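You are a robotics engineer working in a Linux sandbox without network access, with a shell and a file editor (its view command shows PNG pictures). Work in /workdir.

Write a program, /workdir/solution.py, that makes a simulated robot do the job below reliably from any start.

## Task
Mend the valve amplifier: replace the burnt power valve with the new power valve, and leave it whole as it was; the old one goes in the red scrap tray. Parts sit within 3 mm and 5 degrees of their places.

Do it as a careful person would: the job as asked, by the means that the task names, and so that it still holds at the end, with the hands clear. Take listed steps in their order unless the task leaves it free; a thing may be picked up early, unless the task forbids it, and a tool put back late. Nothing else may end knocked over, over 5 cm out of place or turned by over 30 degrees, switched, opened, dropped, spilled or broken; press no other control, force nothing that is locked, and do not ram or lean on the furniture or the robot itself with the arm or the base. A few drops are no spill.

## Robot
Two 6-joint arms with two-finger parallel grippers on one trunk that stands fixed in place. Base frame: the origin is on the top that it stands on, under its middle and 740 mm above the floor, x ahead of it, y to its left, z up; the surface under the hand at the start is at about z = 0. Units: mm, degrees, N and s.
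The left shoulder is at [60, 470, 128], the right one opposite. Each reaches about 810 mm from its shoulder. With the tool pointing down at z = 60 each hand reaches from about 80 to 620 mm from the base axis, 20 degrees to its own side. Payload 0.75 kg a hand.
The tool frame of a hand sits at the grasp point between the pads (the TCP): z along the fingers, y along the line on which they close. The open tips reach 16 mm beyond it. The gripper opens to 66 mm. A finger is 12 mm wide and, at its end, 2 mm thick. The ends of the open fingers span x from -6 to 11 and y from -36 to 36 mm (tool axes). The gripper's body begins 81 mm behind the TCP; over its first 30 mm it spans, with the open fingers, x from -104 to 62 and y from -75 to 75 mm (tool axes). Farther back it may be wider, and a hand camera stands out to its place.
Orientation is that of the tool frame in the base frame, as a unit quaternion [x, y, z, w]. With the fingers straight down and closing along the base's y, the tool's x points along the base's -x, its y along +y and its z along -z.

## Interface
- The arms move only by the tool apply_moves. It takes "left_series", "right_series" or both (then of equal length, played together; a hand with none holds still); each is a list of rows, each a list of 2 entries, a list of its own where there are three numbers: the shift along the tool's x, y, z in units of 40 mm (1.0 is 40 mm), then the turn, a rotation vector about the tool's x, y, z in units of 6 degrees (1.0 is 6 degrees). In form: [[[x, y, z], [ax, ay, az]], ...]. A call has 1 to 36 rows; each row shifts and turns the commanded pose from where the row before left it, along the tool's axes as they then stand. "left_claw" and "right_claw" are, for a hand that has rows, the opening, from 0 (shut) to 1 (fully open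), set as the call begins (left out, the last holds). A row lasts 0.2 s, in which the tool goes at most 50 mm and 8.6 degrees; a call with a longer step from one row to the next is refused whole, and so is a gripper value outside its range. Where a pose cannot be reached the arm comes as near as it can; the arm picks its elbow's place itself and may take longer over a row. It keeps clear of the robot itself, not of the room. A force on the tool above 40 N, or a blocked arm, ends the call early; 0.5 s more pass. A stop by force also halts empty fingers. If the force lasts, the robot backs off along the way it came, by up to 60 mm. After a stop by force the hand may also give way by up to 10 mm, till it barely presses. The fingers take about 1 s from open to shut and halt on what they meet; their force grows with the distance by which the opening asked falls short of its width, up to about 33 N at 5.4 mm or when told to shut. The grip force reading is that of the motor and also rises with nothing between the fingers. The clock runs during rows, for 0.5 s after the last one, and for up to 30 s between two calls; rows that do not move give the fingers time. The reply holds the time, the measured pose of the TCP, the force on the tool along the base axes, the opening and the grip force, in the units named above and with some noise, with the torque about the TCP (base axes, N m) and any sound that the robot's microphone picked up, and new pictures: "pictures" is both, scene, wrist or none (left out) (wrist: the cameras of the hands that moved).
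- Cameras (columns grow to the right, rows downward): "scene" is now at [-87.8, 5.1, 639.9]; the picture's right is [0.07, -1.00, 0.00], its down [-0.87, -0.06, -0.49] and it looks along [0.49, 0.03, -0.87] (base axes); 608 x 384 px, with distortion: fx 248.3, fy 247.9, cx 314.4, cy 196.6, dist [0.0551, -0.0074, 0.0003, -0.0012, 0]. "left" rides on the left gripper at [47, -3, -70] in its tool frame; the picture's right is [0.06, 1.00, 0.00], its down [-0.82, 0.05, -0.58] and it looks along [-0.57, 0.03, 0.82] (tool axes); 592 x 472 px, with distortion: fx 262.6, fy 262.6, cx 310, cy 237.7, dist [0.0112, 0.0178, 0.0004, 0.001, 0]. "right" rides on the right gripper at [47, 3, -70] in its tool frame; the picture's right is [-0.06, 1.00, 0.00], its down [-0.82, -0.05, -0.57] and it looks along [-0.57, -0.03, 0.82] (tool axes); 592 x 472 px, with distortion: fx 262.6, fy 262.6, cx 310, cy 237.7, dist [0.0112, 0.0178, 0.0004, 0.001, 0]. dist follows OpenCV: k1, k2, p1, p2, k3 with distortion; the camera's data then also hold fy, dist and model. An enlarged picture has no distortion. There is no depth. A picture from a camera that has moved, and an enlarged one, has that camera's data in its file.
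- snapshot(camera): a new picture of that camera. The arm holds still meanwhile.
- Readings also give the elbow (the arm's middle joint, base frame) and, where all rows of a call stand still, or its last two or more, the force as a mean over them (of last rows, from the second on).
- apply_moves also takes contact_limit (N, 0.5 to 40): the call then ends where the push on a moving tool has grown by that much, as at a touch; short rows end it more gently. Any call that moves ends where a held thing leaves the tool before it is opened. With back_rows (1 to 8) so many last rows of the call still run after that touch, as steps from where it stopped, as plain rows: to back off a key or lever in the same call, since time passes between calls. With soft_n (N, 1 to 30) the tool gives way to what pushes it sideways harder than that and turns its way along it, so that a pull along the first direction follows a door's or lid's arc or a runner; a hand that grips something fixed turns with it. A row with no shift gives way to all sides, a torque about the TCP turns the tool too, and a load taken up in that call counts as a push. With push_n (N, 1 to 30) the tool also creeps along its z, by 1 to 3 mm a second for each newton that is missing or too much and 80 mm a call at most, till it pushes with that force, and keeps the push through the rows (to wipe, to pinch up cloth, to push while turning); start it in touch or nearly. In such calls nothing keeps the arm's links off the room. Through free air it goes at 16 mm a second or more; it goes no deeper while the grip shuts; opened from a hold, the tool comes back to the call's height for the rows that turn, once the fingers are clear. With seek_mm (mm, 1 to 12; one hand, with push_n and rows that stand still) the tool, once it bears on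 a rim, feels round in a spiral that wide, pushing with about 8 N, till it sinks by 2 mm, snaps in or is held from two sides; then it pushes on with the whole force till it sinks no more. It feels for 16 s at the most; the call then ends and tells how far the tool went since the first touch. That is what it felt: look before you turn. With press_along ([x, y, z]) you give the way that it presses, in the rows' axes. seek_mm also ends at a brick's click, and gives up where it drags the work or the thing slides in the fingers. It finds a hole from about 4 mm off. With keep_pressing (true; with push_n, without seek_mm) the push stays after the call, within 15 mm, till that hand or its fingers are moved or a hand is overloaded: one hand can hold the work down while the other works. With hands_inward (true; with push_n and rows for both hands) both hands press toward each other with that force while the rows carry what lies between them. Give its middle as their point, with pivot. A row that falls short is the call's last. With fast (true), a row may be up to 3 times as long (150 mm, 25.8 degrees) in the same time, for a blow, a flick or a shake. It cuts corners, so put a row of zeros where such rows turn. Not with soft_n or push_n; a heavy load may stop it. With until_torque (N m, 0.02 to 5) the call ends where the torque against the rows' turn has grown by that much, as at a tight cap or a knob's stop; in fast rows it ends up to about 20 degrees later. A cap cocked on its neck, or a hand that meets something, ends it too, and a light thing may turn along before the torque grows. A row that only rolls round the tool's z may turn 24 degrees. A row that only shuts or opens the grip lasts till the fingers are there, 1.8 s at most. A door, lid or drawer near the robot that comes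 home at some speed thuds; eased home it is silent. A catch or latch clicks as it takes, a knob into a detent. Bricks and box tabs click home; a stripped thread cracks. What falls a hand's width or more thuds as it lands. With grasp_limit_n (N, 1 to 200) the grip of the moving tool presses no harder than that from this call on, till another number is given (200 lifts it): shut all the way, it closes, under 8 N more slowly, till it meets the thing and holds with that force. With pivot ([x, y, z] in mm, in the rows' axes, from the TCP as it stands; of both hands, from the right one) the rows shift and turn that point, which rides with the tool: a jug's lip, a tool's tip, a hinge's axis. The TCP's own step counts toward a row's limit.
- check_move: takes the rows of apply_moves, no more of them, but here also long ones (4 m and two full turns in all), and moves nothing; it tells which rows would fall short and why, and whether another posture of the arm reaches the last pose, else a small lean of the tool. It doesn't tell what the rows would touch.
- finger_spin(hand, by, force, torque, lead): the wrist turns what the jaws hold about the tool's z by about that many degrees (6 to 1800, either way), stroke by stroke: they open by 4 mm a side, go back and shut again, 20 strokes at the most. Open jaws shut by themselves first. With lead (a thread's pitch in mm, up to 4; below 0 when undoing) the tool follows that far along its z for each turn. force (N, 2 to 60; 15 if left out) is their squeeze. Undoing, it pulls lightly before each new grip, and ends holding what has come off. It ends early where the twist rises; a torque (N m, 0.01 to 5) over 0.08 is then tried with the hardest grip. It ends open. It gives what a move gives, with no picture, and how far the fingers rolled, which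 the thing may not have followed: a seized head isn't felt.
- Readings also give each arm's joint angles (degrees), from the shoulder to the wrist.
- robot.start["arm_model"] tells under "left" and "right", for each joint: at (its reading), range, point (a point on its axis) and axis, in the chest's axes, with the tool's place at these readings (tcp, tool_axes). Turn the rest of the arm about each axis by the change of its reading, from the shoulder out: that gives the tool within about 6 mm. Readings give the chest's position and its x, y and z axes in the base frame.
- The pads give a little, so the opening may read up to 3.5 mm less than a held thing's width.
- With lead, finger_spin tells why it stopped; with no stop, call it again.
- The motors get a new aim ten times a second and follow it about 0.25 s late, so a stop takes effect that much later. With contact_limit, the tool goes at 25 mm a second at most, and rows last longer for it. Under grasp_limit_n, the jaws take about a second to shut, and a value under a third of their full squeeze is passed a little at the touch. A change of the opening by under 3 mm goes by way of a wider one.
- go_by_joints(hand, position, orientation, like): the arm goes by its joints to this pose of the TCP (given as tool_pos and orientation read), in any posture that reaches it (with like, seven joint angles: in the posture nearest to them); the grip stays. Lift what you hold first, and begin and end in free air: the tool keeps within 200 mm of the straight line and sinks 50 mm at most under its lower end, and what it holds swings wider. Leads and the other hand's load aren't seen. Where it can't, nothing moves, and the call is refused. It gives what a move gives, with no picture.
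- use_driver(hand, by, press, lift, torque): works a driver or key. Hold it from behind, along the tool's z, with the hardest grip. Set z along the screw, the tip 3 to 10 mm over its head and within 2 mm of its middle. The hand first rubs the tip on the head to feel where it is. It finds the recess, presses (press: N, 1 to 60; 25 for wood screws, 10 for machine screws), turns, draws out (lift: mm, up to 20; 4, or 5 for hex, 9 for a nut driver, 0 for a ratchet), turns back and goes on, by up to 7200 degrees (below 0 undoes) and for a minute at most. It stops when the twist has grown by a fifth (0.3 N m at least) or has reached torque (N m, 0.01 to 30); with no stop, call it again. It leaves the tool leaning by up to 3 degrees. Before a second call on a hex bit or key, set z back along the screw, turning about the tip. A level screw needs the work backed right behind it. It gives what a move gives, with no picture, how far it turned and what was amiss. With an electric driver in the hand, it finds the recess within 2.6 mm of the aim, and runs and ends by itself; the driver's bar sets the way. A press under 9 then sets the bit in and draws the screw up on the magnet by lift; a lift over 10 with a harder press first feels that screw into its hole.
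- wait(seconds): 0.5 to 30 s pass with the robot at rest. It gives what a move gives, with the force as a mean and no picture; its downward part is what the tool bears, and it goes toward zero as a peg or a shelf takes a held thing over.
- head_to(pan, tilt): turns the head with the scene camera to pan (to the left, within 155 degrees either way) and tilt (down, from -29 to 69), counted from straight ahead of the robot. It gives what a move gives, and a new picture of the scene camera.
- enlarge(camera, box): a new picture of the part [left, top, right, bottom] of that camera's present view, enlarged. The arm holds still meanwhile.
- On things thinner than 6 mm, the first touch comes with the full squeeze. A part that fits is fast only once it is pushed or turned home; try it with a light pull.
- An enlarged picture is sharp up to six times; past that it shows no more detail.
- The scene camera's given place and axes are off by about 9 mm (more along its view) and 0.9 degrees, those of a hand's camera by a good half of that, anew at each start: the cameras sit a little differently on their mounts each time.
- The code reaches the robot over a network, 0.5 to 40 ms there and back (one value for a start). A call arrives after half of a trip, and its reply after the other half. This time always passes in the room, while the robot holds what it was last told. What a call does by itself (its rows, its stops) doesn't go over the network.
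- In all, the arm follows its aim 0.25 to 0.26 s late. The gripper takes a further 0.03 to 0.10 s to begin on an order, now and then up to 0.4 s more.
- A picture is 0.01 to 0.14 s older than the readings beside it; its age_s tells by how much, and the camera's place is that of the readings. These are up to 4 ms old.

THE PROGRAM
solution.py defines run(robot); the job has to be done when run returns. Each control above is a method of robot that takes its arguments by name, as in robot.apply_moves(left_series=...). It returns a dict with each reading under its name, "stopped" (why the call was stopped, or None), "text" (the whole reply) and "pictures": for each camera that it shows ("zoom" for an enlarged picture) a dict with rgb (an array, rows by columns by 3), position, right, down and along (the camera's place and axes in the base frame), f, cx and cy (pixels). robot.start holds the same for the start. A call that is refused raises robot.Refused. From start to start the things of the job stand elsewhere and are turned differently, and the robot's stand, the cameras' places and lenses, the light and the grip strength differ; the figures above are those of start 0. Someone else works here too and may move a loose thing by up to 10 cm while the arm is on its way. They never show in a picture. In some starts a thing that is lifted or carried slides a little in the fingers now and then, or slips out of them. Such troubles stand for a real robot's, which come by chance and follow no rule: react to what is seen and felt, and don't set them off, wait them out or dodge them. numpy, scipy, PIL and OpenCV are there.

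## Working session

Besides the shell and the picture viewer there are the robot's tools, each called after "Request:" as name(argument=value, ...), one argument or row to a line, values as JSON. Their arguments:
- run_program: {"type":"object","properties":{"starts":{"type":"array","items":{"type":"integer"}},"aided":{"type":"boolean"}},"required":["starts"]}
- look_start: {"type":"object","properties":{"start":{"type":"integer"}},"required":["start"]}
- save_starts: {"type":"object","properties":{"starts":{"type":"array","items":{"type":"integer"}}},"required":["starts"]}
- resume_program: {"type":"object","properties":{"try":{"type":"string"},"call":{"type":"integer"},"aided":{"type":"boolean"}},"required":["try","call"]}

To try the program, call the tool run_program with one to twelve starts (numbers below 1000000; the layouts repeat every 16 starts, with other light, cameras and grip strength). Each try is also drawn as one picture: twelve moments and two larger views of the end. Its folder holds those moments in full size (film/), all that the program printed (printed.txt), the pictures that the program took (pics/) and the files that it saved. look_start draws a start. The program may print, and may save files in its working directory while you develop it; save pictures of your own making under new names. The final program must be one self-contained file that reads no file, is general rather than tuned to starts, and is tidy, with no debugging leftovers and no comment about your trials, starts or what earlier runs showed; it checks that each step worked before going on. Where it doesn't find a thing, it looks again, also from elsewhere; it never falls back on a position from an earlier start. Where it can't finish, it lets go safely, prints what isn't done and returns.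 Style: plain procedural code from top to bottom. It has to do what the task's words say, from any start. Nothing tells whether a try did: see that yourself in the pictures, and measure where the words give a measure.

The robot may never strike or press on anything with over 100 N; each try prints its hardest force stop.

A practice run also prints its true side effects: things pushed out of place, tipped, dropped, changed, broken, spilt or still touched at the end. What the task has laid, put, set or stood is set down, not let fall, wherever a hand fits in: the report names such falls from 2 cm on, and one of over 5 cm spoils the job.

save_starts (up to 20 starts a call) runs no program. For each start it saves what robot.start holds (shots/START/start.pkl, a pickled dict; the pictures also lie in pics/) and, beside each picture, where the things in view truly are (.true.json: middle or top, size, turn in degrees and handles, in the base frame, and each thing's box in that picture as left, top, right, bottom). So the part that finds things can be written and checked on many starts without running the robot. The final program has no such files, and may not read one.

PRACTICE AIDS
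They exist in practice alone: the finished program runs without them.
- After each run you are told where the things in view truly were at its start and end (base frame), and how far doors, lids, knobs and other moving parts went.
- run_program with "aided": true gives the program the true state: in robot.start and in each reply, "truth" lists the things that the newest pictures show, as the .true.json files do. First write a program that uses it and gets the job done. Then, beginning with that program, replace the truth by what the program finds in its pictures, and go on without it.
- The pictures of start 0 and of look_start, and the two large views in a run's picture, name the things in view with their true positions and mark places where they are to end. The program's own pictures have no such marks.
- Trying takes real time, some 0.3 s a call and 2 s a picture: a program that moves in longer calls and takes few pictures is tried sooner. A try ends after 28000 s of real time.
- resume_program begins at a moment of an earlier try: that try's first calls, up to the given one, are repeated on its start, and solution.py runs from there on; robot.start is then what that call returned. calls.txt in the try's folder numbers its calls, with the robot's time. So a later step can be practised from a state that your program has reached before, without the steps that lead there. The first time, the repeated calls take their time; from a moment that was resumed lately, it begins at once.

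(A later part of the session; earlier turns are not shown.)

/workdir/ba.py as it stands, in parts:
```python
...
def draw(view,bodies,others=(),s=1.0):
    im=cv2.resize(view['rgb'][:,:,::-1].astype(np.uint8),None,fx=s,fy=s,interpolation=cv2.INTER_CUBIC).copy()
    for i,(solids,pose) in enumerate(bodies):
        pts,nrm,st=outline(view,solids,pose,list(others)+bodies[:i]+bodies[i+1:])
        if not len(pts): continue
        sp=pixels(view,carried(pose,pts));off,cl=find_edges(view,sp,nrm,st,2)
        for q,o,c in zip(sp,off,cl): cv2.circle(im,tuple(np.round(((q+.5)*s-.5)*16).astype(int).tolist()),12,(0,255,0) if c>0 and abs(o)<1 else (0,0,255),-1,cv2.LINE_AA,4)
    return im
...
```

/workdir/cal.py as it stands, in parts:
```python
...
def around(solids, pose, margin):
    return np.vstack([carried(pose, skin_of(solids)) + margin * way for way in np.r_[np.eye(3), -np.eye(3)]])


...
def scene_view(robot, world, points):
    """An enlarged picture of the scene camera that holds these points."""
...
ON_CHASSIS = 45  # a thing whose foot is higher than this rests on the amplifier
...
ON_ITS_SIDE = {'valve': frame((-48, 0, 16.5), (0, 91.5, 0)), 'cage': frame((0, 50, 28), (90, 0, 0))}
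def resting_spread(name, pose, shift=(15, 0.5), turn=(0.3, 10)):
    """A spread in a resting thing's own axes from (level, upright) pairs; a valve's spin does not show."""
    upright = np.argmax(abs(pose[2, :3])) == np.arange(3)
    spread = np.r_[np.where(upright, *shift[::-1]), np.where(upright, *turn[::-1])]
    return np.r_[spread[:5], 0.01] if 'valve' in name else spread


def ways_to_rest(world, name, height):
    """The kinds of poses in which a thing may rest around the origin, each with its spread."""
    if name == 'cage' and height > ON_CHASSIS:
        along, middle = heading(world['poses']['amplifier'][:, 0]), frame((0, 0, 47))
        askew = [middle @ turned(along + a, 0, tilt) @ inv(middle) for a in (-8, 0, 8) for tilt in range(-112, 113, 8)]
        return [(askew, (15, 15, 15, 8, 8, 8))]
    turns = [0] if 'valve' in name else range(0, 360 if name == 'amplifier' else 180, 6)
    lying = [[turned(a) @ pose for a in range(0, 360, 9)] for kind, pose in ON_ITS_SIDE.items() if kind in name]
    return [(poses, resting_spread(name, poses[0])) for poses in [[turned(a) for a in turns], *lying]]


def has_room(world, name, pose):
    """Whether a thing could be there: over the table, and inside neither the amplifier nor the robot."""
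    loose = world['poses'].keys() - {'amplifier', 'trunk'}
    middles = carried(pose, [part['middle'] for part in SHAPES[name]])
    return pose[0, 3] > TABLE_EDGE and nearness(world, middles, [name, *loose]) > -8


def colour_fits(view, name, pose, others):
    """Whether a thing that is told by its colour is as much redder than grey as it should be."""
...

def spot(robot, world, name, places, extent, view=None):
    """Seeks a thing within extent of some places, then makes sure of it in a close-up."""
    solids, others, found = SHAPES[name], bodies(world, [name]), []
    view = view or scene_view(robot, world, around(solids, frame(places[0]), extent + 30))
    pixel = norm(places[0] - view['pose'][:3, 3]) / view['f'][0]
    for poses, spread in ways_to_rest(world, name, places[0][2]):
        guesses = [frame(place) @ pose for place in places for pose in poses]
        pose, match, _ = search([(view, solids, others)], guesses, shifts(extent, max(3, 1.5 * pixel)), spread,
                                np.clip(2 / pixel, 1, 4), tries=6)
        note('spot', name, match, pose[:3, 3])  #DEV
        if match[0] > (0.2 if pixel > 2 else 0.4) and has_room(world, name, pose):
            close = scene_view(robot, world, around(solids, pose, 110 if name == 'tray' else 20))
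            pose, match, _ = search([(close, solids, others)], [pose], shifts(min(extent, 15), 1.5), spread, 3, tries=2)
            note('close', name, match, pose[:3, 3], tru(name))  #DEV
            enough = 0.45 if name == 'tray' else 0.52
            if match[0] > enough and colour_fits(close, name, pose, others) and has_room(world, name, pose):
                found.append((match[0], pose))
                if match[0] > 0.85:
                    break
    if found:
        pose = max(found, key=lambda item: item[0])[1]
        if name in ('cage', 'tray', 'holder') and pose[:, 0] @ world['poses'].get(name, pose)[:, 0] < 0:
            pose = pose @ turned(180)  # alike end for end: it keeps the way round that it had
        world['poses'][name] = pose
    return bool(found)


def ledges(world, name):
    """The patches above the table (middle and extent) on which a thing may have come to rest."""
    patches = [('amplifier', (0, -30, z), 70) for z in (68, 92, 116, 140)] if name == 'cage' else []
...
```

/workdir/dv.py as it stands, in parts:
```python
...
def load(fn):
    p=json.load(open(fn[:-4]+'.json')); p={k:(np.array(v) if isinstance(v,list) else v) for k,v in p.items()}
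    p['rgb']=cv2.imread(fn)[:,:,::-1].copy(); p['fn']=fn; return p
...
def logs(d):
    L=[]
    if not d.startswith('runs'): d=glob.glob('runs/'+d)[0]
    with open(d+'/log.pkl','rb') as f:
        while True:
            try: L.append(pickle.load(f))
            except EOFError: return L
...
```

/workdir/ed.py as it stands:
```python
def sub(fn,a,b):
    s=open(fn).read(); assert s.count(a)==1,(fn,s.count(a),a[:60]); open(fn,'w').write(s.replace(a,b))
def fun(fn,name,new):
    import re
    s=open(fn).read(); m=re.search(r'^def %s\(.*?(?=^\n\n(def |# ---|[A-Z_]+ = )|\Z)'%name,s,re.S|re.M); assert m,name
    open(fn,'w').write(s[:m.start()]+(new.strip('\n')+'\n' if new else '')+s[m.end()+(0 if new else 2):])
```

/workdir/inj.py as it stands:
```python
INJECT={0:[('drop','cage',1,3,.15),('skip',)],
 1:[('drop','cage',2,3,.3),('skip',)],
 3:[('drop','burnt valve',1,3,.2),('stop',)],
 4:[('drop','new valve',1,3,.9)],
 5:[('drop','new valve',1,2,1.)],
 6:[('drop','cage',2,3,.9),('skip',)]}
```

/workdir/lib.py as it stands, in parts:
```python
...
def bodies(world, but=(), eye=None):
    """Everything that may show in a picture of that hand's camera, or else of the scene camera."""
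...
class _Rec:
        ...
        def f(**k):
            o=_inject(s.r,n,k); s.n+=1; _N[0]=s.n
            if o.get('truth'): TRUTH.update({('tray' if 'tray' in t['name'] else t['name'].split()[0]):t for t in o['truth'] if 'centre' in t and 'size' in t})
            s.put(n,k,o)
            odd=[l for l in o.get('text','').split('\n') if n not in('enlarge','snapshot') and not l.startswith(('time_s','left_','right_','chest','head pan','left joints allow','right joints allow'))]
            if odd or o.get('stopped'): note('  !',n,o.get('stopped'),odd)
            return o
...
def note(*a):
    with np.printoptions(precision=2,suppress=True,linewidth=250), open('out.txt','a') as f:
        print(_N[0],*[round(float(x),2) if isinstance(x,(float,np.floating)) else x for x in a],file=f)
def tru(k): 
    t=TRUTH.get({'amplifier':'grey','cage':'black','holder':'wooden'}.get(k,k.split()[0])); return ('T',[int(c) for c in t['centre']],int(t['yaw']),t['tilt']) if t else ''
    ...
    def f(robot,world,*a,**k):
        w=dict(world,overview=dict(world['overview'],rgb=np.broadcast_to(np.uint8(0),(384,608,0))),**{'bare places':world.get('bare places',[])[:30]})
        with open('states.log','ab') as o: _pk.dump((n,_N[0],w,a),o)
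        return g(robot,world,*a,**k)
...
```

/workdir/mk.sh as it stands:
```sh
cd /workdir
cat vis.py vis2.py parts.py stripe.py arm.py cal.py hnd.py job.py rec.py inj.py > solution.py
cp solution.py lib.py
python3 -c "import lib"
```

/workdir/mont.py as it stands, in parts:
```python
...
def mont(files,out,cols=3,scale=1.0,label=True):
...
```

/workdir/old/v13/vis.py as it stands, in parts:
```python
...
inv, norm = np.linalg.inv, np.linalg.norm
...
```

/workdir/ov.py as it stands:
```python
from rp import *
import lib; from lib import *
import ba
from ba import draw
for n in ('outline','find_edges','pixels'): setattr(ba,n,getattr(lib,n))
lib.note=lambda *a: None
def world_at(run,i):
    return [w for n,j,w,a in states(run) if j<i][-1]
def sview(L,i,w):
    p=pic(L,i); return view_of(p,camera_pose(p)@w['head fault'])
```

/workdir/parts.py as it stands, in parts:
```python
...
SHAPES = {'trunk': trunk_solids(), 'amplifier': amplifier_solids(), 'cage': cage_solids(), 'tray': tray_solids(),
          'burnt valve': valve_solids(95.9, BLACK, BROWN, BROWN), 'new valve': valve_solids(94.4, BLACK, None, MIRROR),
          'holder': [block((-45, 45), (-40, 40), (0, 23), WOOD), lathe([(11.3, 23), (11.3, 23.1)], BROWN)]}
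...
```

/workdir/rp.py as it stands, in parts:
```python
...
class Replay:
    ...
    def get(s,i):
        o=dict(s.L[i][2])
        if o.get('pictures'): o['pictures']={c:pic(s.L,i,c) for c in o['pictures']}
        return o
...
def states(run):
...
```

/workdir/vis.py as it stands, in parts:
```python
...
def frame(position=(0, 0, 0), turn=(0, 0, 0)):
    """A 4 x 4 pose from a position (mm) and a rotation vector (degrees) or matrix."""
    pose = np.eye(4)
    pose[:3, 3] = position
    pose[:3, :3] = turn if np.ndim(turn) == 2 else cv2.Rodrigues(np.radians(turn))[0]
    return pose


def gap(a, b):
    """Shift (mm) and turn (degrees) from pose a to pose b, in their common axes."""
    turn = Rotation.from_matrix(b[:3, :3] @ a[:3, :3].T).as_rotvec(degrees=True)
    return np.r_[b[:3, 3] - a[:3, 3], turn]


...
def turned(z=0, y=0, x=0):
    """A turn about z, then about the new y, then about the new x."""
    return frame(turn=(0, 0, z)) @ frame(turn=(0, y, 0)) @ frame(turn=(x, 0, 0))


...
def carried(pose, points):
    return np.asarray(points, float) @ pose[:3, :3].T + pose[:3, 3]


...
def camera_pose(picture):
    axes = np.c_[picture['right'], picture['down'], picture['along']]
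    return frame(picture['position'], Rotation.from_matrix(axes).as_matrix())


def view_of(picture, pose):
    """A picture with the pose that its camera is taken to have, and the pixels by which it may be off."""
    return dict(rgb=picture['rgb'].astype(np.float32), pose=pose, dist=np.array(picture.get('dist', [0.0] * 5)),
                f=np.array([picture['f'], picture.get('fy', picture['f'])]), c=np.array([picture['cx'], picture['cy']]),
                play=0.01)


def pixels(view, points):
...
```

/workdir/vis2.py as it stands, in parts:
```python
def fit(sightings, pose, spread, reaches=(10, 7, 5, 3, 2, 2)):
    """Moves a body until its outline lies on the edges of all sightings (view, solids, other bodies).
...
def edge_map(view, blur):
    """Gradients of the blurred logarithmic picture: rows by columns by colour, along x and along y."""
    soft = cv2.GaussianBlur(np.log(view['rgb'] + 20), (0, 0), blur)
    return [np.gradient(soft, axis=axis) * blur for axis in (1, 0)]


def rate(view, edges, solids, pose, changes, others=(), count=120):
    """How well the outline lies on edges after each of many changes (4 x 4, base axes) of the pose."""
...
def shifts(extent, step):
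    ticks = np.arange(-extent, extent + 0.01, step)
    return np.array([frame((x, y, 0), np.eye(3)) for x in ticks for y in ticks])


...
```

View /workdir/runs/016_start38/film.png

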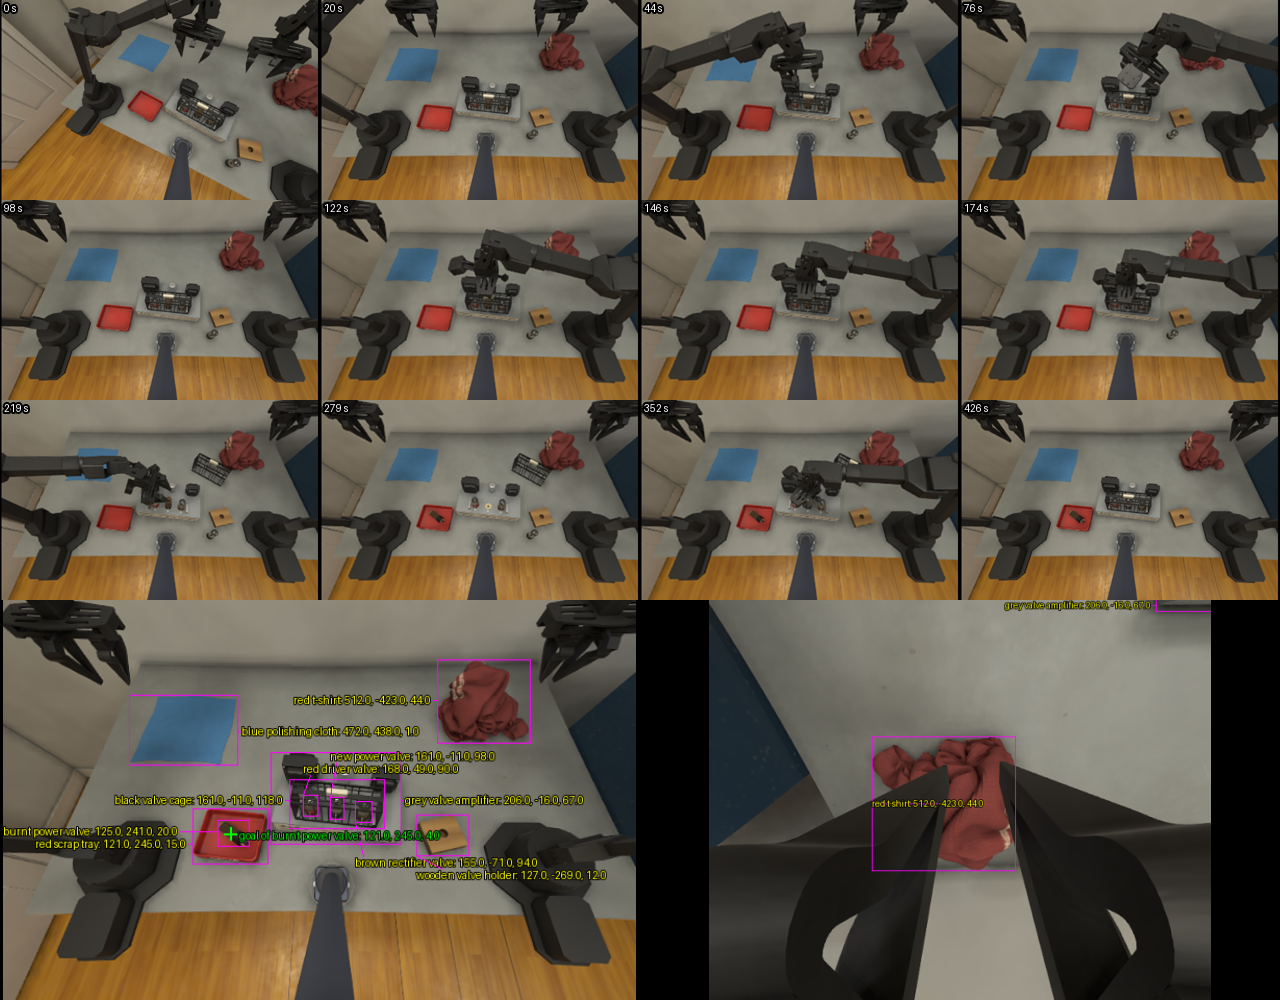

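Request:
run_program(
  starts=[42,43,44,45,46,47,48,49],
)

```text
start 42: the program ran to its end; ended at 357 s after 161 calls; force stops 0; side effects: none; picture: runs/017_start42/film.png
truly, at the start (base frame, mm): grey valve amplifier middle [255.0, -69.0, 67.0], turned -167.0 degrees; red driver valve middle [303.0, -12.0, 90.0], turned -167.0 degrees; new power valve middle [194.0, -315.0, 46.0], turned -157.0 degrees; brown rectifier valve middle [186.0, -39.0, 94.0], turned -167.0 degrees; black valve cage middle [245.0, -26.0, 118.0], turned -167.0 degrees; burnt power valve middle [245.0, -26.0, 98.0], turned -167.0 degrees; red scrap tray top [127.0, 244.0, 4.0], turned -101.0 degrees; red t-shirt middle [512.0, -423.0, 44.0], its own corners (two of the hem, then the upper outer ends) [[418.0, -430.0, 3.0], [522.0, -404.0, 2.0], [431.0, -551.0, 12.0], [443.0, -363.0, 1.0]], the middle of its top edge [622.0, -455.0, 5.0], 12% lying open; wooden valve holder middle [116.0, -278.0, 12.0], turned -84.0 degrees; red scrap tray middle [127.0, 244.0, 15.0], turned -101.0 degrees; blue polishing cloth middle [472.0, 438.0, 1.0], its own corners [[344.0, 569.0, 2.0], [339.0, 320.0, 1.0], [592.0, 312.0, 1.0], [596.0, 562.0, 1.0]], 100% lying open
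truly, at the end (base frame, mm): grey valve amplifier middle [255.0, -69.0, 67.0], turned -167.0 degrees; red driver valve middle [303.0, -12.0, 90.0], turned -167.0 degrees; new power valve middle [245.0, -26.0, 98.0], turned -167.0 degrees; brown rectifier valve middle [186.0, -39.0, 94.0], turned -167.0 degrees; black valve cage middle [245.0, -26.0, 118.0], turned -167.0 degrees; burnt power valve middle [124.0, 243.0, 19.0], turned 160.0 degrees; red scrap tray top [127.0, 244.0, 4.0], turned -101.0 degrees; red t-shirt middle [512.0, -423.0, 44.0], its own corners (two of the hem, then the upper outer ends) [[418.0, -430.0, 3.0], [522.0, -404.0, 2.0], [431.0, -551.0, 12.0], [443.0, -363.0, 1.0]], the middle of its top edge [622.0, -455.0, 5.0], 12% lying open; blue polishing cloth middle [472.0, 438.0, 1.0], its own corners [[344.0, 569.0, 2.0], [339.0, 320.0, 1.0], [592.0, 312.0, 1.0], [596.0, 562.0, 1.0]], 100% lying open; wooden valve holder middle [116.0, -278.0, 12.0], turned -84.0 degrees; red scrap tray middle [127.0, 244.0, 15.0], turned -101.0 degrees

start 43: the program ran to its end; ended at 388 s after 176 calls; force stops 0; side effects: none; picture: runs/017_start43/film.png
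truly, at the start (base frame, mm): grey valve amplifier middle [281.0, -34.0, 67.0], turned -122.0 degrees; red driver valve middle [275.0, 40.0, 90.0], turned -122.0 degrees; new power valve middle [239.0, -337.0, 46.0], turned -36.0 degrees; brown rectifier valve middle [211.0, -61.0, 94.0], turned -122.0 degrees; black valve cage middle [243.0, -11.0, 118.0], turned -122.0 degrees; burnt power valve middle [243.0, -11.0, 98.0], turned -122.0 degrees; red scrap tray top [67.0, 283.0, 4.0], turned -72.0 degrees; red t-shirt middle [512.0, -422.0, 44.0], its own corners (two of the hem, then the upper outer ends) [[418.0, -430.0, 3.0], [522.0, -404.0, 2.0], [431.0, -551.0, 12.0], [443.0, -363.0, 1.0]], the middle of its top edge [622.0, -454.0, 5.0], 12% lying open; blue polishing cloth middle [472.0, 438.0, 1.0], its own corners [[344.0, 569.0, 2.0], [339.0, 320.0, 1.0], [592.0, 313.0, 1.0], [596.0, 562.0, 1.0]], 100% lying open; wooden valve holder middle [89.0, -273.0, 12.0], turned -89.0 degrees; red scrap tray middle [67.0, 283.0, 15.0], turned -72.0 degrees
truly, at the end (base frame, mm): grey valve amplifier middle [281.0, -34.0, 67.0], turned -122.0 degrees; red driver valve middle [275.0, 40.0, 90.0], turned -122.0 degrees; new power valve middle [243.0, -11.0, 98.0], turned -123.0 degrees; brown rectifier valve middle [211.0, -61.0, 94.0], turned -122.0 degrees; black valve cage middle [243.0, -11.0, 118.0], turned -122.0 degrees; burnt power valve middle [66.0, 286.0, 20.0], turned -168.0 degrees; red scrap tray top [67.0, 283.0, 4.0], turned -72.0 degrees; red t-shirt middle [512.0, -422.0, 44.0], its own corners (two of the hem, then the upper outer ends) [[418.0, -430.0, 3.0], [522.0, -404.0, 2.0], [431.0, -551.0, 12.0], [443.0, -363.0, 1.0]], the middle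 of its top edge [622.0, -454.0, 5.0], 12% lying open; blue polishing cloth middle [472.0, 438.0, 1.0], its own corners [[344.0, 569.0, 2.0], [339.0, 320.0, 1.0], [592.0, 313.0, 1.0], [596.0, 562.0, 1.0]], 100% lying open; wooden valve holder middle [89.0, -273.0, 12.0], turned -89.0 degrees; red scrap tray middle [67.0, 283.0, 15.0], turned -72.0 degrees

start 44: the program ran to its end; ended at 350 s after 158 calls; force stops 0; side effects: none; picture: runs/017_start44/film.png
truly, at the start (base frame, mm): grey valve amplifier middle [255.0, 8.0, 67.0], turned -90.0 degrees; red driver valve middle [210.0, 68.0, 90.0], turned -90.0 degrees; new power valve middle [97.0, -190.0, 46.0], turned -144.0 degrees; brown rectifier valve middle [210.0, -52.0, 94.0], turned -90.0 degrees; black valve cage middle [210.0, 8.0, 118.0], turned -90.0 degrees; burnt power valve middle [210.0, 8.0, 98.0], turned -90.0 degrees; red scrap tray top [71.0, 244.0, 4.0], turned -72.0 degrees; red scrap tray middle [71.0, 244.0, 15.0], turned -72.0 degrees; wooden valve holder middle [166.0, -300.0, 12.0], turned -66.0 degrees; blue polishing cloth middle [472.0, 438.0, 1.0], its own corners [[344.0, 569.0, 2.0], [339.0, 320.0, 1.0], [592.0, 313.0, 1.0], [596.0, 562.0, 1.0]], 100% lying open
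truly, at the end (base frame, mm): grey valve amplifier middle [255.0, 8.0, 67.0], turned -90.0 degrees; red driver valve middle [210.0, 68.0, 90.0], turned -90.0 degrees; new power valve middle [210.0, 8.0, 98.0], turned -90.0 degrees; brown rectifier valve middle [210.0, -52.0, 94.0], turned -90.0 degrees; black valve cage middle [210.0, 8.0, 118.0], turned -90.0 degrees; burnt power valve middle [70.0, 243.0, 20.0], turned 64.0 degrees; red scrap tray top [71.0, 244.0, 4.0], turned -72.0 degrees; red t-shirt middle [512.0, -422.0, 44.0], its own corners (two of the hem, then the upper outer ends) [[418.0, -430.0, 3.0], [522.0, -404.0, 2.0], [431.0, -551.0, 12.0], [443.0, -363.0, 1.0]], the middle of its top edge [622.0, -454.0, 5.0], 12% lying open; blue polishing cloth middle [472.0, 438.0, 1.0], its own corners [[344.0, 569.0, 2.0], [339.0, 320.0, 1.0], [592.0, 313.0, 1.0], [596.0, 562.0, 1.0]], 100% lying open; wooden valve holder middle [166.0, -300.0, 12.0], turned -66.0 degrees; red scrap tray middle [71.0, 244.0, 15.0], turned -72.0 degrees

start 45: the program ran to its end; ended at 519 s after 257 calls; force stops 0; side effects: none; picture: runs/017_start45/film.png
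truly, at the start (base frame, mm): grey valve amplifier middle [273.0, -19.0, 67.0], turned -112.0 degrees; red driver valve middle [255.0, 54.0, 90.0], turned -112.0 degrees; new power valve middle [33.0, -83.0, 46.0], turned -165.0 degrees; brown rectifier valve middle [209.0, -57.0, 94.0], turned -112.0 degrees; black valve cage middle [232.0, -2.0, 118.0], turned -112.0 degrees; burnt power valve middle [232.0, -2.0, 98.0], turned -112.0 degrees; red scrap tray top [167.0, 257.0, 4.0], turned -90.0 degrees; red scrap tray middle [167.0, 257.0, 15.0], turned -90.0 degrees; red t-shirt middle [512.0, -422.0, 44.0], its own corners (two of the hem, then the upper outer ends) [[418.0, -430.0, 3.0], [522.0, -404.0, 2.0], [431.0, -551.0, 12.0], [443.0, -363.0, 1.0]], the middle of its top edge [622.0, -454.0, 5.0], 12% lying open; wooden valve holder middle [159.0, -289.0, 12.0], turned -81.0 degrees
truly, at the end (base frame, mm): grey valve amplifier middle [273.0, -19.0, 67.0], turned -112.0 degrees; red driver valve middle [255.0, 54.0, 90.0], turned -112.0 degrees; new power valve middle [232.0, -2.0, 98.0], turned -112.0 degrees; brown rectifier valve middle [209.0, -57.0, 94.0], turned -112.0 degrees; black valve cage middle [232.0, -2.0, 118.0], turned -112.0 degrees; burnt power valve middle [168.0, 259.0, 19.0], turned 170.0 degrees; red scrap tray top [167.0, 257.0, 4.0], turned -90.0 degrees; red t-shirt middle [512.0, -422.0, 44.0], its own corners (two of the hem, then the upper outer ends) [[418.0, -430.0, 3.0], [522.0, -404.0, 2.0], [431.0, -551.0, 12.0], [443.0, -363.0, 1.0]], the middle of its top edge [622.0, -454.0, 5.0], 12% lying open; blue polishing cloth middle [472.0, 438.0, 1.0], its own corners [[344.0, 569.0, 2.0], [339.0, 320.0, 1.0], [592.0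, 313.0, 1.0], [596.0, 562.0, 1.0]], 100% lying open; wooden valve holder middle [159.0, -289.0, 12.0], turned -81.0 degrees; red scrap tray middle [167.0, 257.0, 15.0], turned -90.0 degrees
Trouble while trying to take the cage off: the cage slipped out of the fingers

start 46: the program ran to its end; ended at 443 s after 207 calls; force stops 0; side effects: none; picture: runs/017_start46/film.png
truly, at the start (base frame, mm): grey valve amplifier middle [225.0, -24.0, 67.0], turned -124.0 degrees; red driver valve middle [221.0, 51.0, 90.0], turned -124.0 degrees; new power valve middle [33.0, -255.0, 15.0], turned -95.0 degrees; brown rectifier valve middle [154.0, -48.0, 94.0], turned -124.0 degrees; black valve cage middle [187.0, 2.0, 118.0], turned -124.0 degrees; burnt power valve middle [187.0, 2.0, 98.0], turned -124.0 degrees; red scrap tray top [201.0, 259.0, 4.0], turned -89.0 degrees; red scrap tray middle [201.0, 259.0, 15.0], turned -89.0 degrees; wooden valve holder middle [145.0, -260.0, 12.0], turned -85.0 degrees
truly, at the end (base frame, mm): grey valve amplifier middle [225.0, -24.0, 67.0], turned -124.0 degrees; red driver valve middle [221.0, 51.0, 90.0], turned -124.0 degrees; new power valve middle [187.0, 2.0, 98.0], turned -125.0 degrees; brown rectifier valve middle [154.0, -48.0, 94.0], turned -124.0 degrees; black valve cage middle [187.0, 2.0, 118.0], turned -124.0 degrees; burnt power valve middle [197.0, 260.0, 20.0], turned -42.0 degrees; red scrap tray top [201.0, 258.0, 4.0], turned -89.0 degrees; red t-shirt middle [512.0, -423.0, 44.0], its own corners (two of the hem, then the upper outer ends) [[418.0, -430.0, 3.0], [522.0, -404.0, 2.0], [431.0, -551.0, 12.0], [443.0, -363.0, 1.0]], the middle of its top edge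 [622.0, -455.0, 5.0], 12% lying open; blue polishing cloth middle [472.0, 438.0, 1.0], its own corners [[344.0, 569.0, 2.0], [339.0, 320.0, 1.0], [592.0, 312.0, 1.0], [596.0, 562.0, 1.0]], 100% lying open; red scrap tray middle [201.0, 258.0, 15.0], turned -89.0 degrees; wooden valve holder middle [145.0, -259.0, 12.0], turned -85.0 degrees

start 47: the program ran to its end; ended at 384 s after 167 calls; force stops 0; side effects: none; picture: runs/017_start47/film.png
truly, at the start (base frame, mm): grey valve amplifier middle [277.0, -22.0, 67.0], turned -120.0 degrees; red driver valve middle [267.0, 53.0, 90.0], turned -120.0 degrees; new power valve middle [240.0, -234.0, 46.0], turned -11.0 degrees; brown rectifier valve middle [208.0, -51.0, 94.0], turned -120.0 degrees; black valve cage middle [237.0, 1.0, 118.0], turned -120.0 degrees; burnt power valve middle [237.0, 1.0, 98.0], turned -120.0 degrees; red scrap tray top [133.0, 259.0, 4.0], turned -92.0 degrees; red scrap tray middle [133.0, 259.0, 15.0], turned -92.0 degrees; wooden valve holder middle [126.0, -267.0, 12.0], turned -84.0 degrees
truly, at the end (base frame, mm): grey valve amplifier middle [277.0, -22.0, 67.0], turned -120.0 degrees; red driver valve middle [267.0, 53.0, 90.0], turned -120.0 degrees; new power valve middle [237.0, 1.0, 98.0], turned -120.0 degrees; brown rectifier valve middle [208.0, -51.0, 94.0], turned -120.0 degrees; black valve cage middle [237.0, 1.0, 118.0], turned -120.0 degrees; burnt power valve middle [129.0, 260.0, 20.0], turned 9.0 degrees; red scrap tray top [133.0, 259.0, 4.0], turned -92.0 degrees; red t-shirt middle [512.0, -423.0, 44.0], its own corners (two of the hem, then the upper outer ends) [[418.0, -430.0, 3.0], [522.0, -404.0, 2.0],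 [431.0, -551.0, 12.0], [443.0, -363.0, 1.0]], the middle of its top edge [622.0, -455.0, 5.0], 12% lying open; blue polishing cloth middle [472.0, 438.0, 1.0], its own corners [[344.0, 569.0, 2.0], [339.0, 320.0, 1.0], [592.0, 312.0, 1.0], [596.0, 562.0, 1.0]], 100% lying open; red scrap tray middle [133.0, 259.0, 15.0], turned -92.0 degrees; wooden valve holder middle [126.0, -267.0, 12.0], turned -84.0 degrees

start 48: the program ran to its end; ended at 370 s after 170 calls; force stops 0; side effects: none; picture: runs/017_start48/film.png
truly, at the start (base frame, mm): grey valve amplifier middle [237.0, 24.0, 67.0], turned -70.0 degrees; red driver valve middle [174.0, 65.0, 90.0], turned -70.0 degrees; new power valve middle [211.0, -300.0, 46.0], turned 166.0 degrees; brown rectifier valve middle [216.0, -47.0, 94.0], turned -70.0 degrees; black valve cage middle [195.0, 9.0, 118.0], turned -70.0 degrees; burnt power valve middle [195.0, 9.0, 98.0], turned -70.0 degrees; red scrap tray top [210.0, 296.0, 4.0], turned -90.0 degrees; wooden valve holder middle [178.0, -212.0, 12.0], turned -97.0 degrees; red scrap tray middle [210.0, 296.0, 15.0], turned -90.0 degrees
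truly, at the end (base frame, mm): grey valve amplifier middle [237.0, 24.0, 67.0], turned -70.0 degrees; red driver valve middle [174.0, 65.0, 90.0], turned -70.0 degrees; new power valve middle [195.0, 9.0, 98.0], turned -70.0 degrees; brown rectifier valve middle [216.0, -47.0, 94.0], turned -70.0 degrees; black valve cage middle [195.0, 9.0, 118.0], turned -70.0 degrees; burnt power valve middle [208.0, 298.0, 20.0], turned -174.0 degrees; red scrap tray top [210.0, 296.0, 4.0], turned -90.0 degrees; red t-shirt middle [512.0, -373.0, 44.0], its own corners (two of the hem, then the upper outer ends) [[418.0, -380.0, 3.0], [522.0, -354.0, 2.0], [431.0, -501.0, 12.0], [443.0, -313.0, 1.0]], the middle of its top edge [622.0, -405.0, 5.0], 12% lying open; red scrap tray middle [210.0, 296.0, 15.0], turned -90.0 degrees; blue polishing cloth middle [472.0, 488.0, 1.0], its own corners [[344.0, 619.0, 2.0], [340.0, 370.0, 1.0], [592.0, 362.0, 1.0], [596.0, 612.0, 1.0]], 100% lying open; wooden valve holder middle [178.0, -212.0, 12.0], turned -97.0 degrees

start 49: the program ran to its end; ended at 1865 s after 311 calls; force stops 0; side effects: none; picture: runs/017_start49/film.png
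truly, at the start (base frame, mm): grey valve amplifier middle [237.0, -30.0, 67.0], turned -71.0 degrees; red driver valve middle [175.0, 12.0, 90.0], turned -71.0 degrees; new power valve middle [49.0, -248.0, 46.0], turned -151.0 degrees; brown rectifier valve middle [214.0, -102.0, 94.0], turned -71.0 degrees; black valve cage middle [194.0, -45.0, 118.0], turned -71.0 degrees; burnt power valve middle [194.0, -45.0, 98.0], turned -71.0 degrees; red scrap tray top [129.0, 244.0, 4.0], turned -100.0 degrees; wooden valve holder middle [169.0, -290.0, 12.0], turned -62.0 degrees; blue polishing cloth middle [472.0, 438.0, 1.0], its own corners [[344.0, 569.0, 2.0], [339.0, 320.0, 1.0], [592.0, 312.0, 1.0], [596.0, 562.0, 1.0]], 100% lying open; red t-shirt middle [512.0, -423.0, 44.0], its own corners (two of the hem, then the upper outer ends) [[418.0, -430.0, 3.0], [522.0, -404.0, 2.0], [431.0, -551.0, 12.0], [443.0, -363.0, 1.0]], the middle of its top edge [622.0, -455.0, 5.0], 12% lying open; red scrap tray middle [129.0, 244.0, 15.0], turned -100.0 degrees
truly, at the end (base frame, mm): grey valve amplifier middle [237.0, -30.0, 67.0], turned -71.0 degrees; red driver valve middle [175.0, 12.0, 90.0], turned -71.0 degrees; new power valve middle [49.0, -248.0, 46.0], turned -151.0 degrees; brown rectifier valve middle [214.0, -102.0, 94.0], turned -71.0 degrees; black valve cage middle [226.0, -23.0, 145.0], turned -48.0 degrees; burnt power valve middle [194.0, -45.0, 98.0], turned -71.0 degrees; red scrap tray top [129.0, 244.0, 4.0], turned -100.0 degrees; red t-shirt middle [512.0, -423.0, 44.0], its own corners (two of the hem, then the upper outer ends) [[418.0, -430.0, 3.0], [522.0, -404.0, 2.0], [431.0, -551.0, 12.0], [443.0, -363.0, 1.0]], the middle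 of its top edge [622.0, -455.0, 5.0], 12% lying open; blue polishing cloth middle [472.0, 438.0, 1.0], its own corners [[344.0, 569.0, 2.0], [339.0, 320.0, 1.0], [592.0, 312.0, 1.0], [596.0, 562.0, 1.0]], 100% lying open; wooden valve holder middle [169.0, -290.0, 12.0], turned -62.0 degrees; red scrap tray middle [129.0, 244.0, 15.0], turned -100.0 degrees
Trouble while trying to take the cage off: the cage slipped out of the fingers
Trouble while trying to take the cage off: the cage is nowhere to be seen
Trouble while trying to take the cage off: the cage is nowhere to be seen
Trouble while trying to take the cage off: the cage is nowhere to be seen
Trouble while trying to take the cage off: the cage is nowhere to be seen
Not done: take the cage off, put the burnt valve in the tray, plug in the new valve, put the cage back
```

```bash
cd /workdir; ls runs/017_start49; ls runs/017_start49/pics | sed -n '50,80p' | grep png | tr '\n' ' '; for r in 016_start35 016_start38 017_start45 017_start49; do n=$(grep -n wait runs/$r/calls.txt | head -1 | cut -d: -f1); echo; echo $r; sed -n "$((n-6)),$((n))p" runs/$r/calls.txt | cut -c1-110 | tr '\n' ';'; done; cp final.py final_v1.py; echo "INJECT={}" > inj.py; sh mk.sh
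```

```text
calls.txt
film
film.png
pics
printed.txt
solution.py
053_left.png 059_left.png 073_scene.png 074_zoom.png 075_zoom.png 076_zoom.png 077_scene.png 078_zoom.png 080_zoom.png 081_zoom.png 082_zoom.png 084_zoom.png 085_zoom.png 086_zoom.png 088_zoom.png 089_zoom.png 
016_start35
43 131.4 s apply_moves;44 132.1 s apply_moves;45 135.1 s apply_moves;46 136.8 s apply_moves;47 139.6 s apply_moves;48 142.9 s apply_moves;49 146.4 s wait;
016_start38
44 131.9 s apply_moves;45 133.4 s apply_moves;46 134.9 s apply_moves;47 136.5 s apply_moves;48 138.2 s apply_moves;49 141.1 s apply_moves;50 144.6 s wait;
017_start45
93 191.8 s apply_moves;94 192.6 s apply_moves;95 195.6 s apply_moves;96 197.1 s apply_moves;97 198.8 s apply_moves;98 202.0 s apply_moves;99 205.6 s wait;
017_start49
45 127.6 s apply_moves;46 129.2 s apply_moves;47 131.3 s apply_moves;48 134.1 s apply_moves;49 137.2 s apply_moves;50 139.9 s apply_moves;51 143.4 s wait;
```

Request:
run_program(
  starts=[45,49],
  aided=true,
)

```text
start 45: the program ran to its end; ended at 522 s after 277 calls; force stops 0; side effects: none; picture: runs/018_start45/film.png
truly, at the start (base frame, mm): grey valve amplifier middle [273.0, -19.0, 67.0], turned -112.0 degrees; red driver valve middle [255.0, 54.0, 90.0], turned -112.0 degrees; new power valve middle [33.0, -83.0, 46.0], turned -165.0 degrees; brown rectifier valve middle [209.0, -57.0, 94.0], turned -112.0 degrees; black valve cage middle [232.0, -2.0, 118.0], turned -112.0 degrees; burnt power valve middle [232.0, -2.0, 98.0], turned -112.0 degrees; red scrap tray top [167.0, 257.0, 4.0], turned -90.0 degrees; red scrap tray middle [167.0, 257.0, 15.0], turned -90.0 degrees; red t-shirt middle [512.0, -422.0, 44.0], its own corners (two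 of the hem, then the upper outer ends) [[418.0, -430.0, 3.0], [522.0, -404.0, 2.0], [431.0, -551.0, 12.0], [443.0, -363.0, 1.0]], the middle of its top edge [622.0, -454.0, 5.0], 12% lying open; wooden valve holder middle [159.0, -289.0, 12.0], turned -81.0 degrees
truly, at the end (base frame, mm): grey valve amplifier middle [273.0, -19.0, 67.0], turned -112.0 degrees; red driver valve middle [255.0, 54.0, 90.0], turned -112.0 degrees; new power valve middle [232.0, -2.0, 98.0], turned -113.0 degrees; brown rectifier valve middle [209.0, -57.0, 94.0], turned -112.0 degrees; black valve cage middle [232.0, -2.0, 118.0], turned -113.0 degrees; burnt power valve middle [158.0, 257.0, 19.0], turned 4.0 degrees; red scrap tray top [167.0, 257.0, 4.0], turned -90.0 degrees; red t-shirt middle [512.0, -422.0, 44.0], its own corners (two of the hem, then the upper outer ends) [[418.0, -430.0, 3.0], [522.0, -404.0, 2.0], [431.0, -551.0, 12.0], [443.0, -363.0, 1.0]], the middle of its top edge [622.0, -454.0, 5.0], 12% lying open; blue polishing cloth middle [472.0, 438.0, 1.0], its own corners [[344.0, 569.0, 2.0], [339.0, 320.0, 1.0], [592.0, 313.0, 1.0], [596.0, 562.0, 1.0]], 100% lying open; wooden valve holder middle [159.0, -289.0, 12.0], turned -81.0 degrees; red scrap tray middle [167.0, 257.0, 15.0], turned -90.0 degrees
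Trouble while trying to find the loose things: the new valve is nowhere to be seen

start 49: the program ran to its end; ended at 390 s after 183 calls; force stops 0; side effects: none; picture: runs/018_start49/film.png
truly, at the start (base frame, mm): grey valve amplifier middle [237.0, -30.0, 67.0], turned -71.0 degrees; red driver valve middle [175.0, 12.0, 90.0], turned -71.0 degrees; new power valve middle [49.0, -248.0, 46.0], turned -151.0 degrees; brown rectifier valve middle [214.0, -102.0, 94.0], turned -71.0 degrees; black valve cage middle [194.0, -45.0, 118.0], turned -71.0 degrees; burnt power valve middle [194.0, -45.0, 98.0], turned -71.0 degrees; red scrap tray top [129.0, 244.0, 4.0], turned -100.0 degrees; wooden valve holder middle [169.0, -290.0, 12.0], turned -62.0 degrees; blue polishing cloth middle [472.0, 438.0, 1.0], its own corners [[344.0, 569.0, 2.0], [339.0, 320.0, 1.0], [592.0, 312.0, 1.0], [596.0, 562.0, 1.0]], 100% lying open; red t-shirt middle [512.0, -423.0, 44.0], its own corners (two of the hem, then the upper outer ends) [[418.0, -430.0, 3.0], [522.0, -404.0, 2.0], [431.0, -551.0, 12.0], [443.0, -363.0, 1.0]], the middle of its top edge [622.0, -455.0, 5.0], 12% lying open; red scrap tray middle [129.0, 244.0, 15.0], turned -100.0 degrees
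truly, at the end (base frame, mm): grey valve amplifier middle [237.0, -30.0, 67.0], turned -71.0 degrees; red driver valve middle [175.0, 12.0, 90.0], turned -71.0 degrees; new power valve middle [194.0, -45.0, 98.0], turned -71.0 degrees; brown rectifier valve middle [214.0, -102.0, 94.0], turned -71.0 degrees; black valve cage middle [194.0, -45.0, 118.0], turned -71.0 degrees; burnt power valve middle [132.0, 244.0, 20.0], turned -39.0 degrees; red scrap tray top [129.0, 244.0, 4.0], turned -100.0 degrees; red t-shirt middle [512.0, -423.0, 44.0], its own corners (two of the hem, then the upper outer ends) [[418.0, -430.0, 3.0], [522.0, -404.0, 2.0], [431.0, -551.0, 12.0], [443.0, -363.0, 1.0]], the middle of its top edge [622.0, -455.0, 5.0], 12% lying open; blue polishing cloth middle [472.0, 438.0, 1.0], its own corners [[344.0, 569.0, 2.0], [339.0, 320.0, 1.0], [592.0, 312.0, 1.0], [596.0, 562.0, 1.0]], 100% lying open; wooden valve holder middle [169.0, -290.0, 12.0], turned -62.0 degrees; red scrap tray middle [129.0, 244.0, 15.0], turned -100.0 degrees
```

```bash
cd /workdir && grep -E "close new|colour new|TROUBLE" runs/018_start45/out.txt | grep -E "TROUBLE|colour|\[ *[1-6][0-9]\.[0-9 ]+ +-[6-9]" | cut -c1-75 | head -12; grep -E "spot new valve .*\[ *[1-6][0-9]\.[0-9 ]+ +-[6-9][0-9]\." runs/018_start45/out.txt | head -12; grep -E "^[0-9]+ (amp |\[ )" runs/018_start45/out.txt | head -3| tr -s ' '; cat > t12.py <<'E'
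from ov import *
ims=[]
for r,a in (('016_start35',49),('017_start45',99),('017_start49',51)):
    print(r,[os.path.basename(f)[:5] for f in sorted(glob.glob(f'runs/{r}/pics/*.png'))][20:34])
ims=[cv2.imread('runs/017_start49/pics/%s_zoom.png'%k) for k in ('074',)]
L=logs('018_start45'); i=[int(l.split()[0]) for l in open('runs/018_start45/out.txt') if 'close new' in l][-1]
w=[w for n,j,w,a in states('018_start45') if j>=i][0]; v=sview(L,i,w); w0=world_at('018_start45',i)
ims.append(draw(v,[(SHAPES['new valve'],w['poses']['new valve'])],bodies(w0,['new valve']),1)); print(w['poses']['trunk'][:3,3])
mont(ims,'v/m.png',2,0.9)
E
python3 t12.py
```

```text
42 close new valve [0.29] [ 27.63 -63.65  16.48] ('T', [33, -83, 46], -165,
45 close new valve [0.28] [ 30.77 -68.13  16.4 ] ('T', [33, -83, 46], -165,
80 close new valve [0.37] [ 31.76 -74.07  16.36] ('T', [33, -83, 46], -165,
101 TROUBLE the new valve is nowhere to be seen
118 colour new valve 1.53
195 close new valve [0.81] [ 45.41 -78.46  -0.  ] ('T', [33, -83, 46], -165
195 colour new valve 1.01
196 close new valve [0.27] [ 30.55 -68.16  16.4 ] ('T', [33, -83, 46], -165
32 spot new valve [0.16] [ 30.1  -65.55  16.45]
41 spot new valve [0.44] [ 31.08 -66.8   16.5 ]
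44 spot new valve [0.48] [ 31.18 -66.98  16.4 ]
79 spot new valve [0.4] [ 64.45 -89.1    0.  ]
79 spot new valve [0.52] [ 28.52 -72.51  16.46]
194 spot new valve [0.51] [ 62.58 -87.92   0.  ]
195 spot new valve [0.48] [ 31.12 -66.97  16.41]
12 amp [0.99] [ 281.69 -18.04 15.9 0.17 -0.53 -113.3 ] [ 286.92 -18.04 0. -0. -0. -113.3 ] ('T', [273, -19, 67], -112, 0)
20 [ 0.71 0.06 -0.07 -0.43 1.4 0.01 22.57 2.61 0.6 1.15 0.08 -0.42 0.04 -0.1 -0.03]
108 amp again [0.99] [-0.11 0.05 0.02 0.03 0.04 0.01]
016_start35 ['047_z', '048_s', '049_z', '053_l', '060_l', '072_s', '073_z', '074_z', '078_l', '083_l', '093_l', '094_z', '102_z', '103_z']
017_start45 ['046_z', '047_z', '048_z', '050_z', '051_z', '052_z', '053_z', '054_z', '055_z', '056_z', '057_z', '058_z', '059_z', '060_z']
017_start49 ['046_s', '047_z', '048_s', '049_z', '053_l', '059_l', '073_s', '074_z', '075_z', '076_z', '077_s', '078_z', '080_z', '081_z']
[17.47  2.15  0.66]
```

View /workdir/v/m.png

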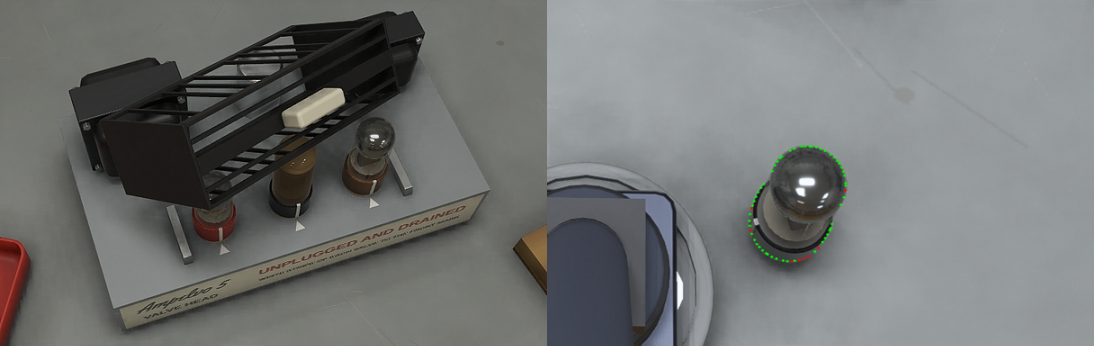

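```bash
cd /workdir && python3 - <<'E'
from ed import *
fun('vis2.py','search','''
def likely_poses(sightings, guesses, changes, blur, count):
    """Rates every change of every guessed pose. Returns the best poses that look unlike one another."""
    rating = 0
    for view, solids, others in sightings:
        edges = edge_map(view, np.hypot(blur, 0.7 * view['play']))
        rating = rating + np.array([rate(view, edges, solids, guess, changes, others) for guess in guesses])
    corners = np.vstack([part['points'][::9] for part in solids])
    looks, poses = [], []
    for index in np.argsort(-rating, axis=None)[:100 * count]:
        pose = changes[index % len(changes)] @ guesses[index // len(changes)]
        spots = pixels(view, carried(pose, corners))
        if len(poses) < count and all(np.median(norm(spots - look, axis=1)) > 2.5 * blur for look in looks):
            looks.append(spots)
            poses.append(pose)
    return poses


def best_fit(sightings, poses, spread, blur):
    fits = [fit(sightings, pose, spread, (3 * blur, 2 * blur, blur + 1, 3, 2, 2)) for pose in poses]
    return max(fits, key=lambda result: result[1].sum(), default=(None, [0], None))


def search(sightings, guesses, changes, spread, blur):
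    return best_fit(sightings, likely_poses(sightings, guesses, changes, blur, 4), spread, blur)
''')
fun('cal.py','ways_to_rest','''
def ways_to_rest(name, height):
    """The kinds of poses in which a thing may rest around the origin, each with its spread."""
    if name == 'cage' and height > ON_CHASSIS:
        turns = itertools.product(range(0, 180, 10), (-15, 0, 15), range(-108, 109, 12))
        return [([frame((0, 0, 47)) @ turned(*turn) @ frame((0, 0, -47)) for turn in turns], (30, 30, 30, 10, 10, 10))]
    turns = [0] if 'valve' in name else range(0, 360 if name == 'amplifier' else 180, 6)
    lying = [[turned(a) @ pose for a in range(0, 360, 9)] for kind, pose in ON_ITS_SIDE.items() if kind in name]
    return [(poses, resting_spread(name, poses[0])) for poses in [[turned(a) for a in turns], *lying]]
''')
fun('cal.py','spot','''
def spot(robot, world, name, places, extent, view=None):
    """Seeks a thing within extent of some places, then makes sure of it in a close-up."""
    solids, others, found = SHAPES[name], bodies(world, [name]), []
    view = view or scene_view(robot, world, around(solids, frame(places[0]), extent + 30))
    pixel = norm(places[0] - view['pose'][:3, 3]) / view['f'][0]
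    blur, changes = np.clip(2 / pixel, 1, 4), shifts(extent, max(3, 1.5 * pixel))
    for poses, spread in ways_to_rest(name, places[0][2]):
        guesses = [frame(place) @ pose for place in places for pose in poses]
        likely = likely_poses([(view, solids, others if extent < 60 else ())], guesses, changes, blur, 30)
        likely = [pose for pose in likely if has_room(world, name, pose)]
        pose, match, _ = best_fit([(view, solids, others)], likely[:10], spread, blur)
        note('spot', name, match, '' if pose is None else pose[:3, 3])  #DEV
        if match[0] > (0.2 if pixel > 2 else 0.4):
            close = scene_view(robot, world, around(solids, pose, 110 if name == 'tray' else 20))
            pose, match, _ = search([(close, solids, others)], [pose], shifts(min(extent, 15), 1.5), spread, 3)
            note('close', name, match, pose[:3, 3], tru(name))  #DEV
            enough = 0.45 if name == 'tray' else 0.52
            if match[0] > enough and colour_fits(close, name, pose, others) and has_room(world, name, pose):
                found.append((match[0], pose))
                if match[0] > 0.85:
                    break
    if found:
        pose = max(found, key=lambda item: item[0])[1]
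        if name in ('cage', 'tray', 'holder') and pose[:, 0] @ world['poses'].get(name, pose)[:, 0] < 0:
            pose = pose @ turned(180)  # alike end for end: it keeps the way round that it had
        world['poses'][name] = pose
    return bool(found)
''')
E
sh mk.sh; cat > t18.py <<'E'
from ov import *
import time
def case(k):
    if k==0:
        w=[w for n,j,w,a in states('018_start49') if n=='is_seated'][0]; p=load('runs/017_start49/pics/080_zoom.png'); return w,view_of(p,camera_pose(p)@w['head fault'])
    run,i=[('014_start26',62),('015_start0',57),('015_start6',89)][k-1]; w=world_at(run,i); return w,sview(logs(run),i,w)
def one(a):
    k,z=a; w,v=case(k); name='cage'; S=SHAPES[name]; o=bodies(w,[name]); t=time.time()
    place=carried(w['poses']['amplifier'],(0,-30,z)); pixel=norm(place-v['pose'][:3,3])/v['f'][0]; blur=np.clip(2/pixel,1,4)
    (ps,sp),=ways_to_rest(name,z)
    L=[p for p in likely_poses([(v,S,())],[frame(place)@p for p in ps],shifts(70,3),blur,30) if has_room(w,name,p)]
    F=[best_fit([(v,S,o)],[p],sp,blur) for p in L[:10]]; b=max(F,key=lambda f:f[1][0]); b2=search([(v,S,o)],[b[0]],shifts(15,1.5),sp,3)
    print(k,z,round(pixel,2),len(L),[int(100*f[1][0]) for f in F],b2[1],gap(frame(),b2[0]).round(),round(time.time()-t),flush=True)
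if __name__=='__main__':
    from multiprocessing import Pool
    Pool(2).map(one,[(k,z) for k in range(4) for z in (75,110)],1)
E
export OMP_NUM_THREADS=1 OPENBLAS_NUM_THREADS=1; timeout 560 python3 t18.py
```

```text
0 75 1.15 26 [98, 98, 59, 40, 44, 59, 59, 52, 28, 45] [0.99] [245.   1. 109.  -7. -61. 114.] 52
0 110 1.09 30 [98, 36, 67, 98, 71, 39, 68, 98, 44, 37] [0.99] [245.   1. 109.  -7. -61. 114.] 53
1 75 0.85 26 [42, 64, 42, 43, 38, 46, 39, 41, 38, 24] [0.65] [249. -26.  61.  14.  11.   9.] 49
1 110 0.81 30 [49, 32, 26, 44, 25, 37, 26, 20, 99, 42] [0.99] [255. -23.  69.  15.   2.  13.] 49
2 75 1.08 16 [45, 47, 31, 42, 61, 56, 25, 46, 42, 35] [0.96] [196.  21. 119.  46.  53. 103.] 43
2 110 1.03 28 [48, 70, 55, 64, 54, 56, 36, 28, 58, 69] [0.97] [196.  21. 119.  45.  53. 103.] 44
3 75 1.09 19 [63, 67, 68, 67, 42, 58, 54, 54, 36, 47] [0.68] [177. -18. 100.  57.  33.  89.] 45
3 110 1.03 30 [62, 24, 37, 67, 46, 51, 54, 23, 30, 30] [0.67] [136. -44. 145.  57.  30.  92.] 46
```

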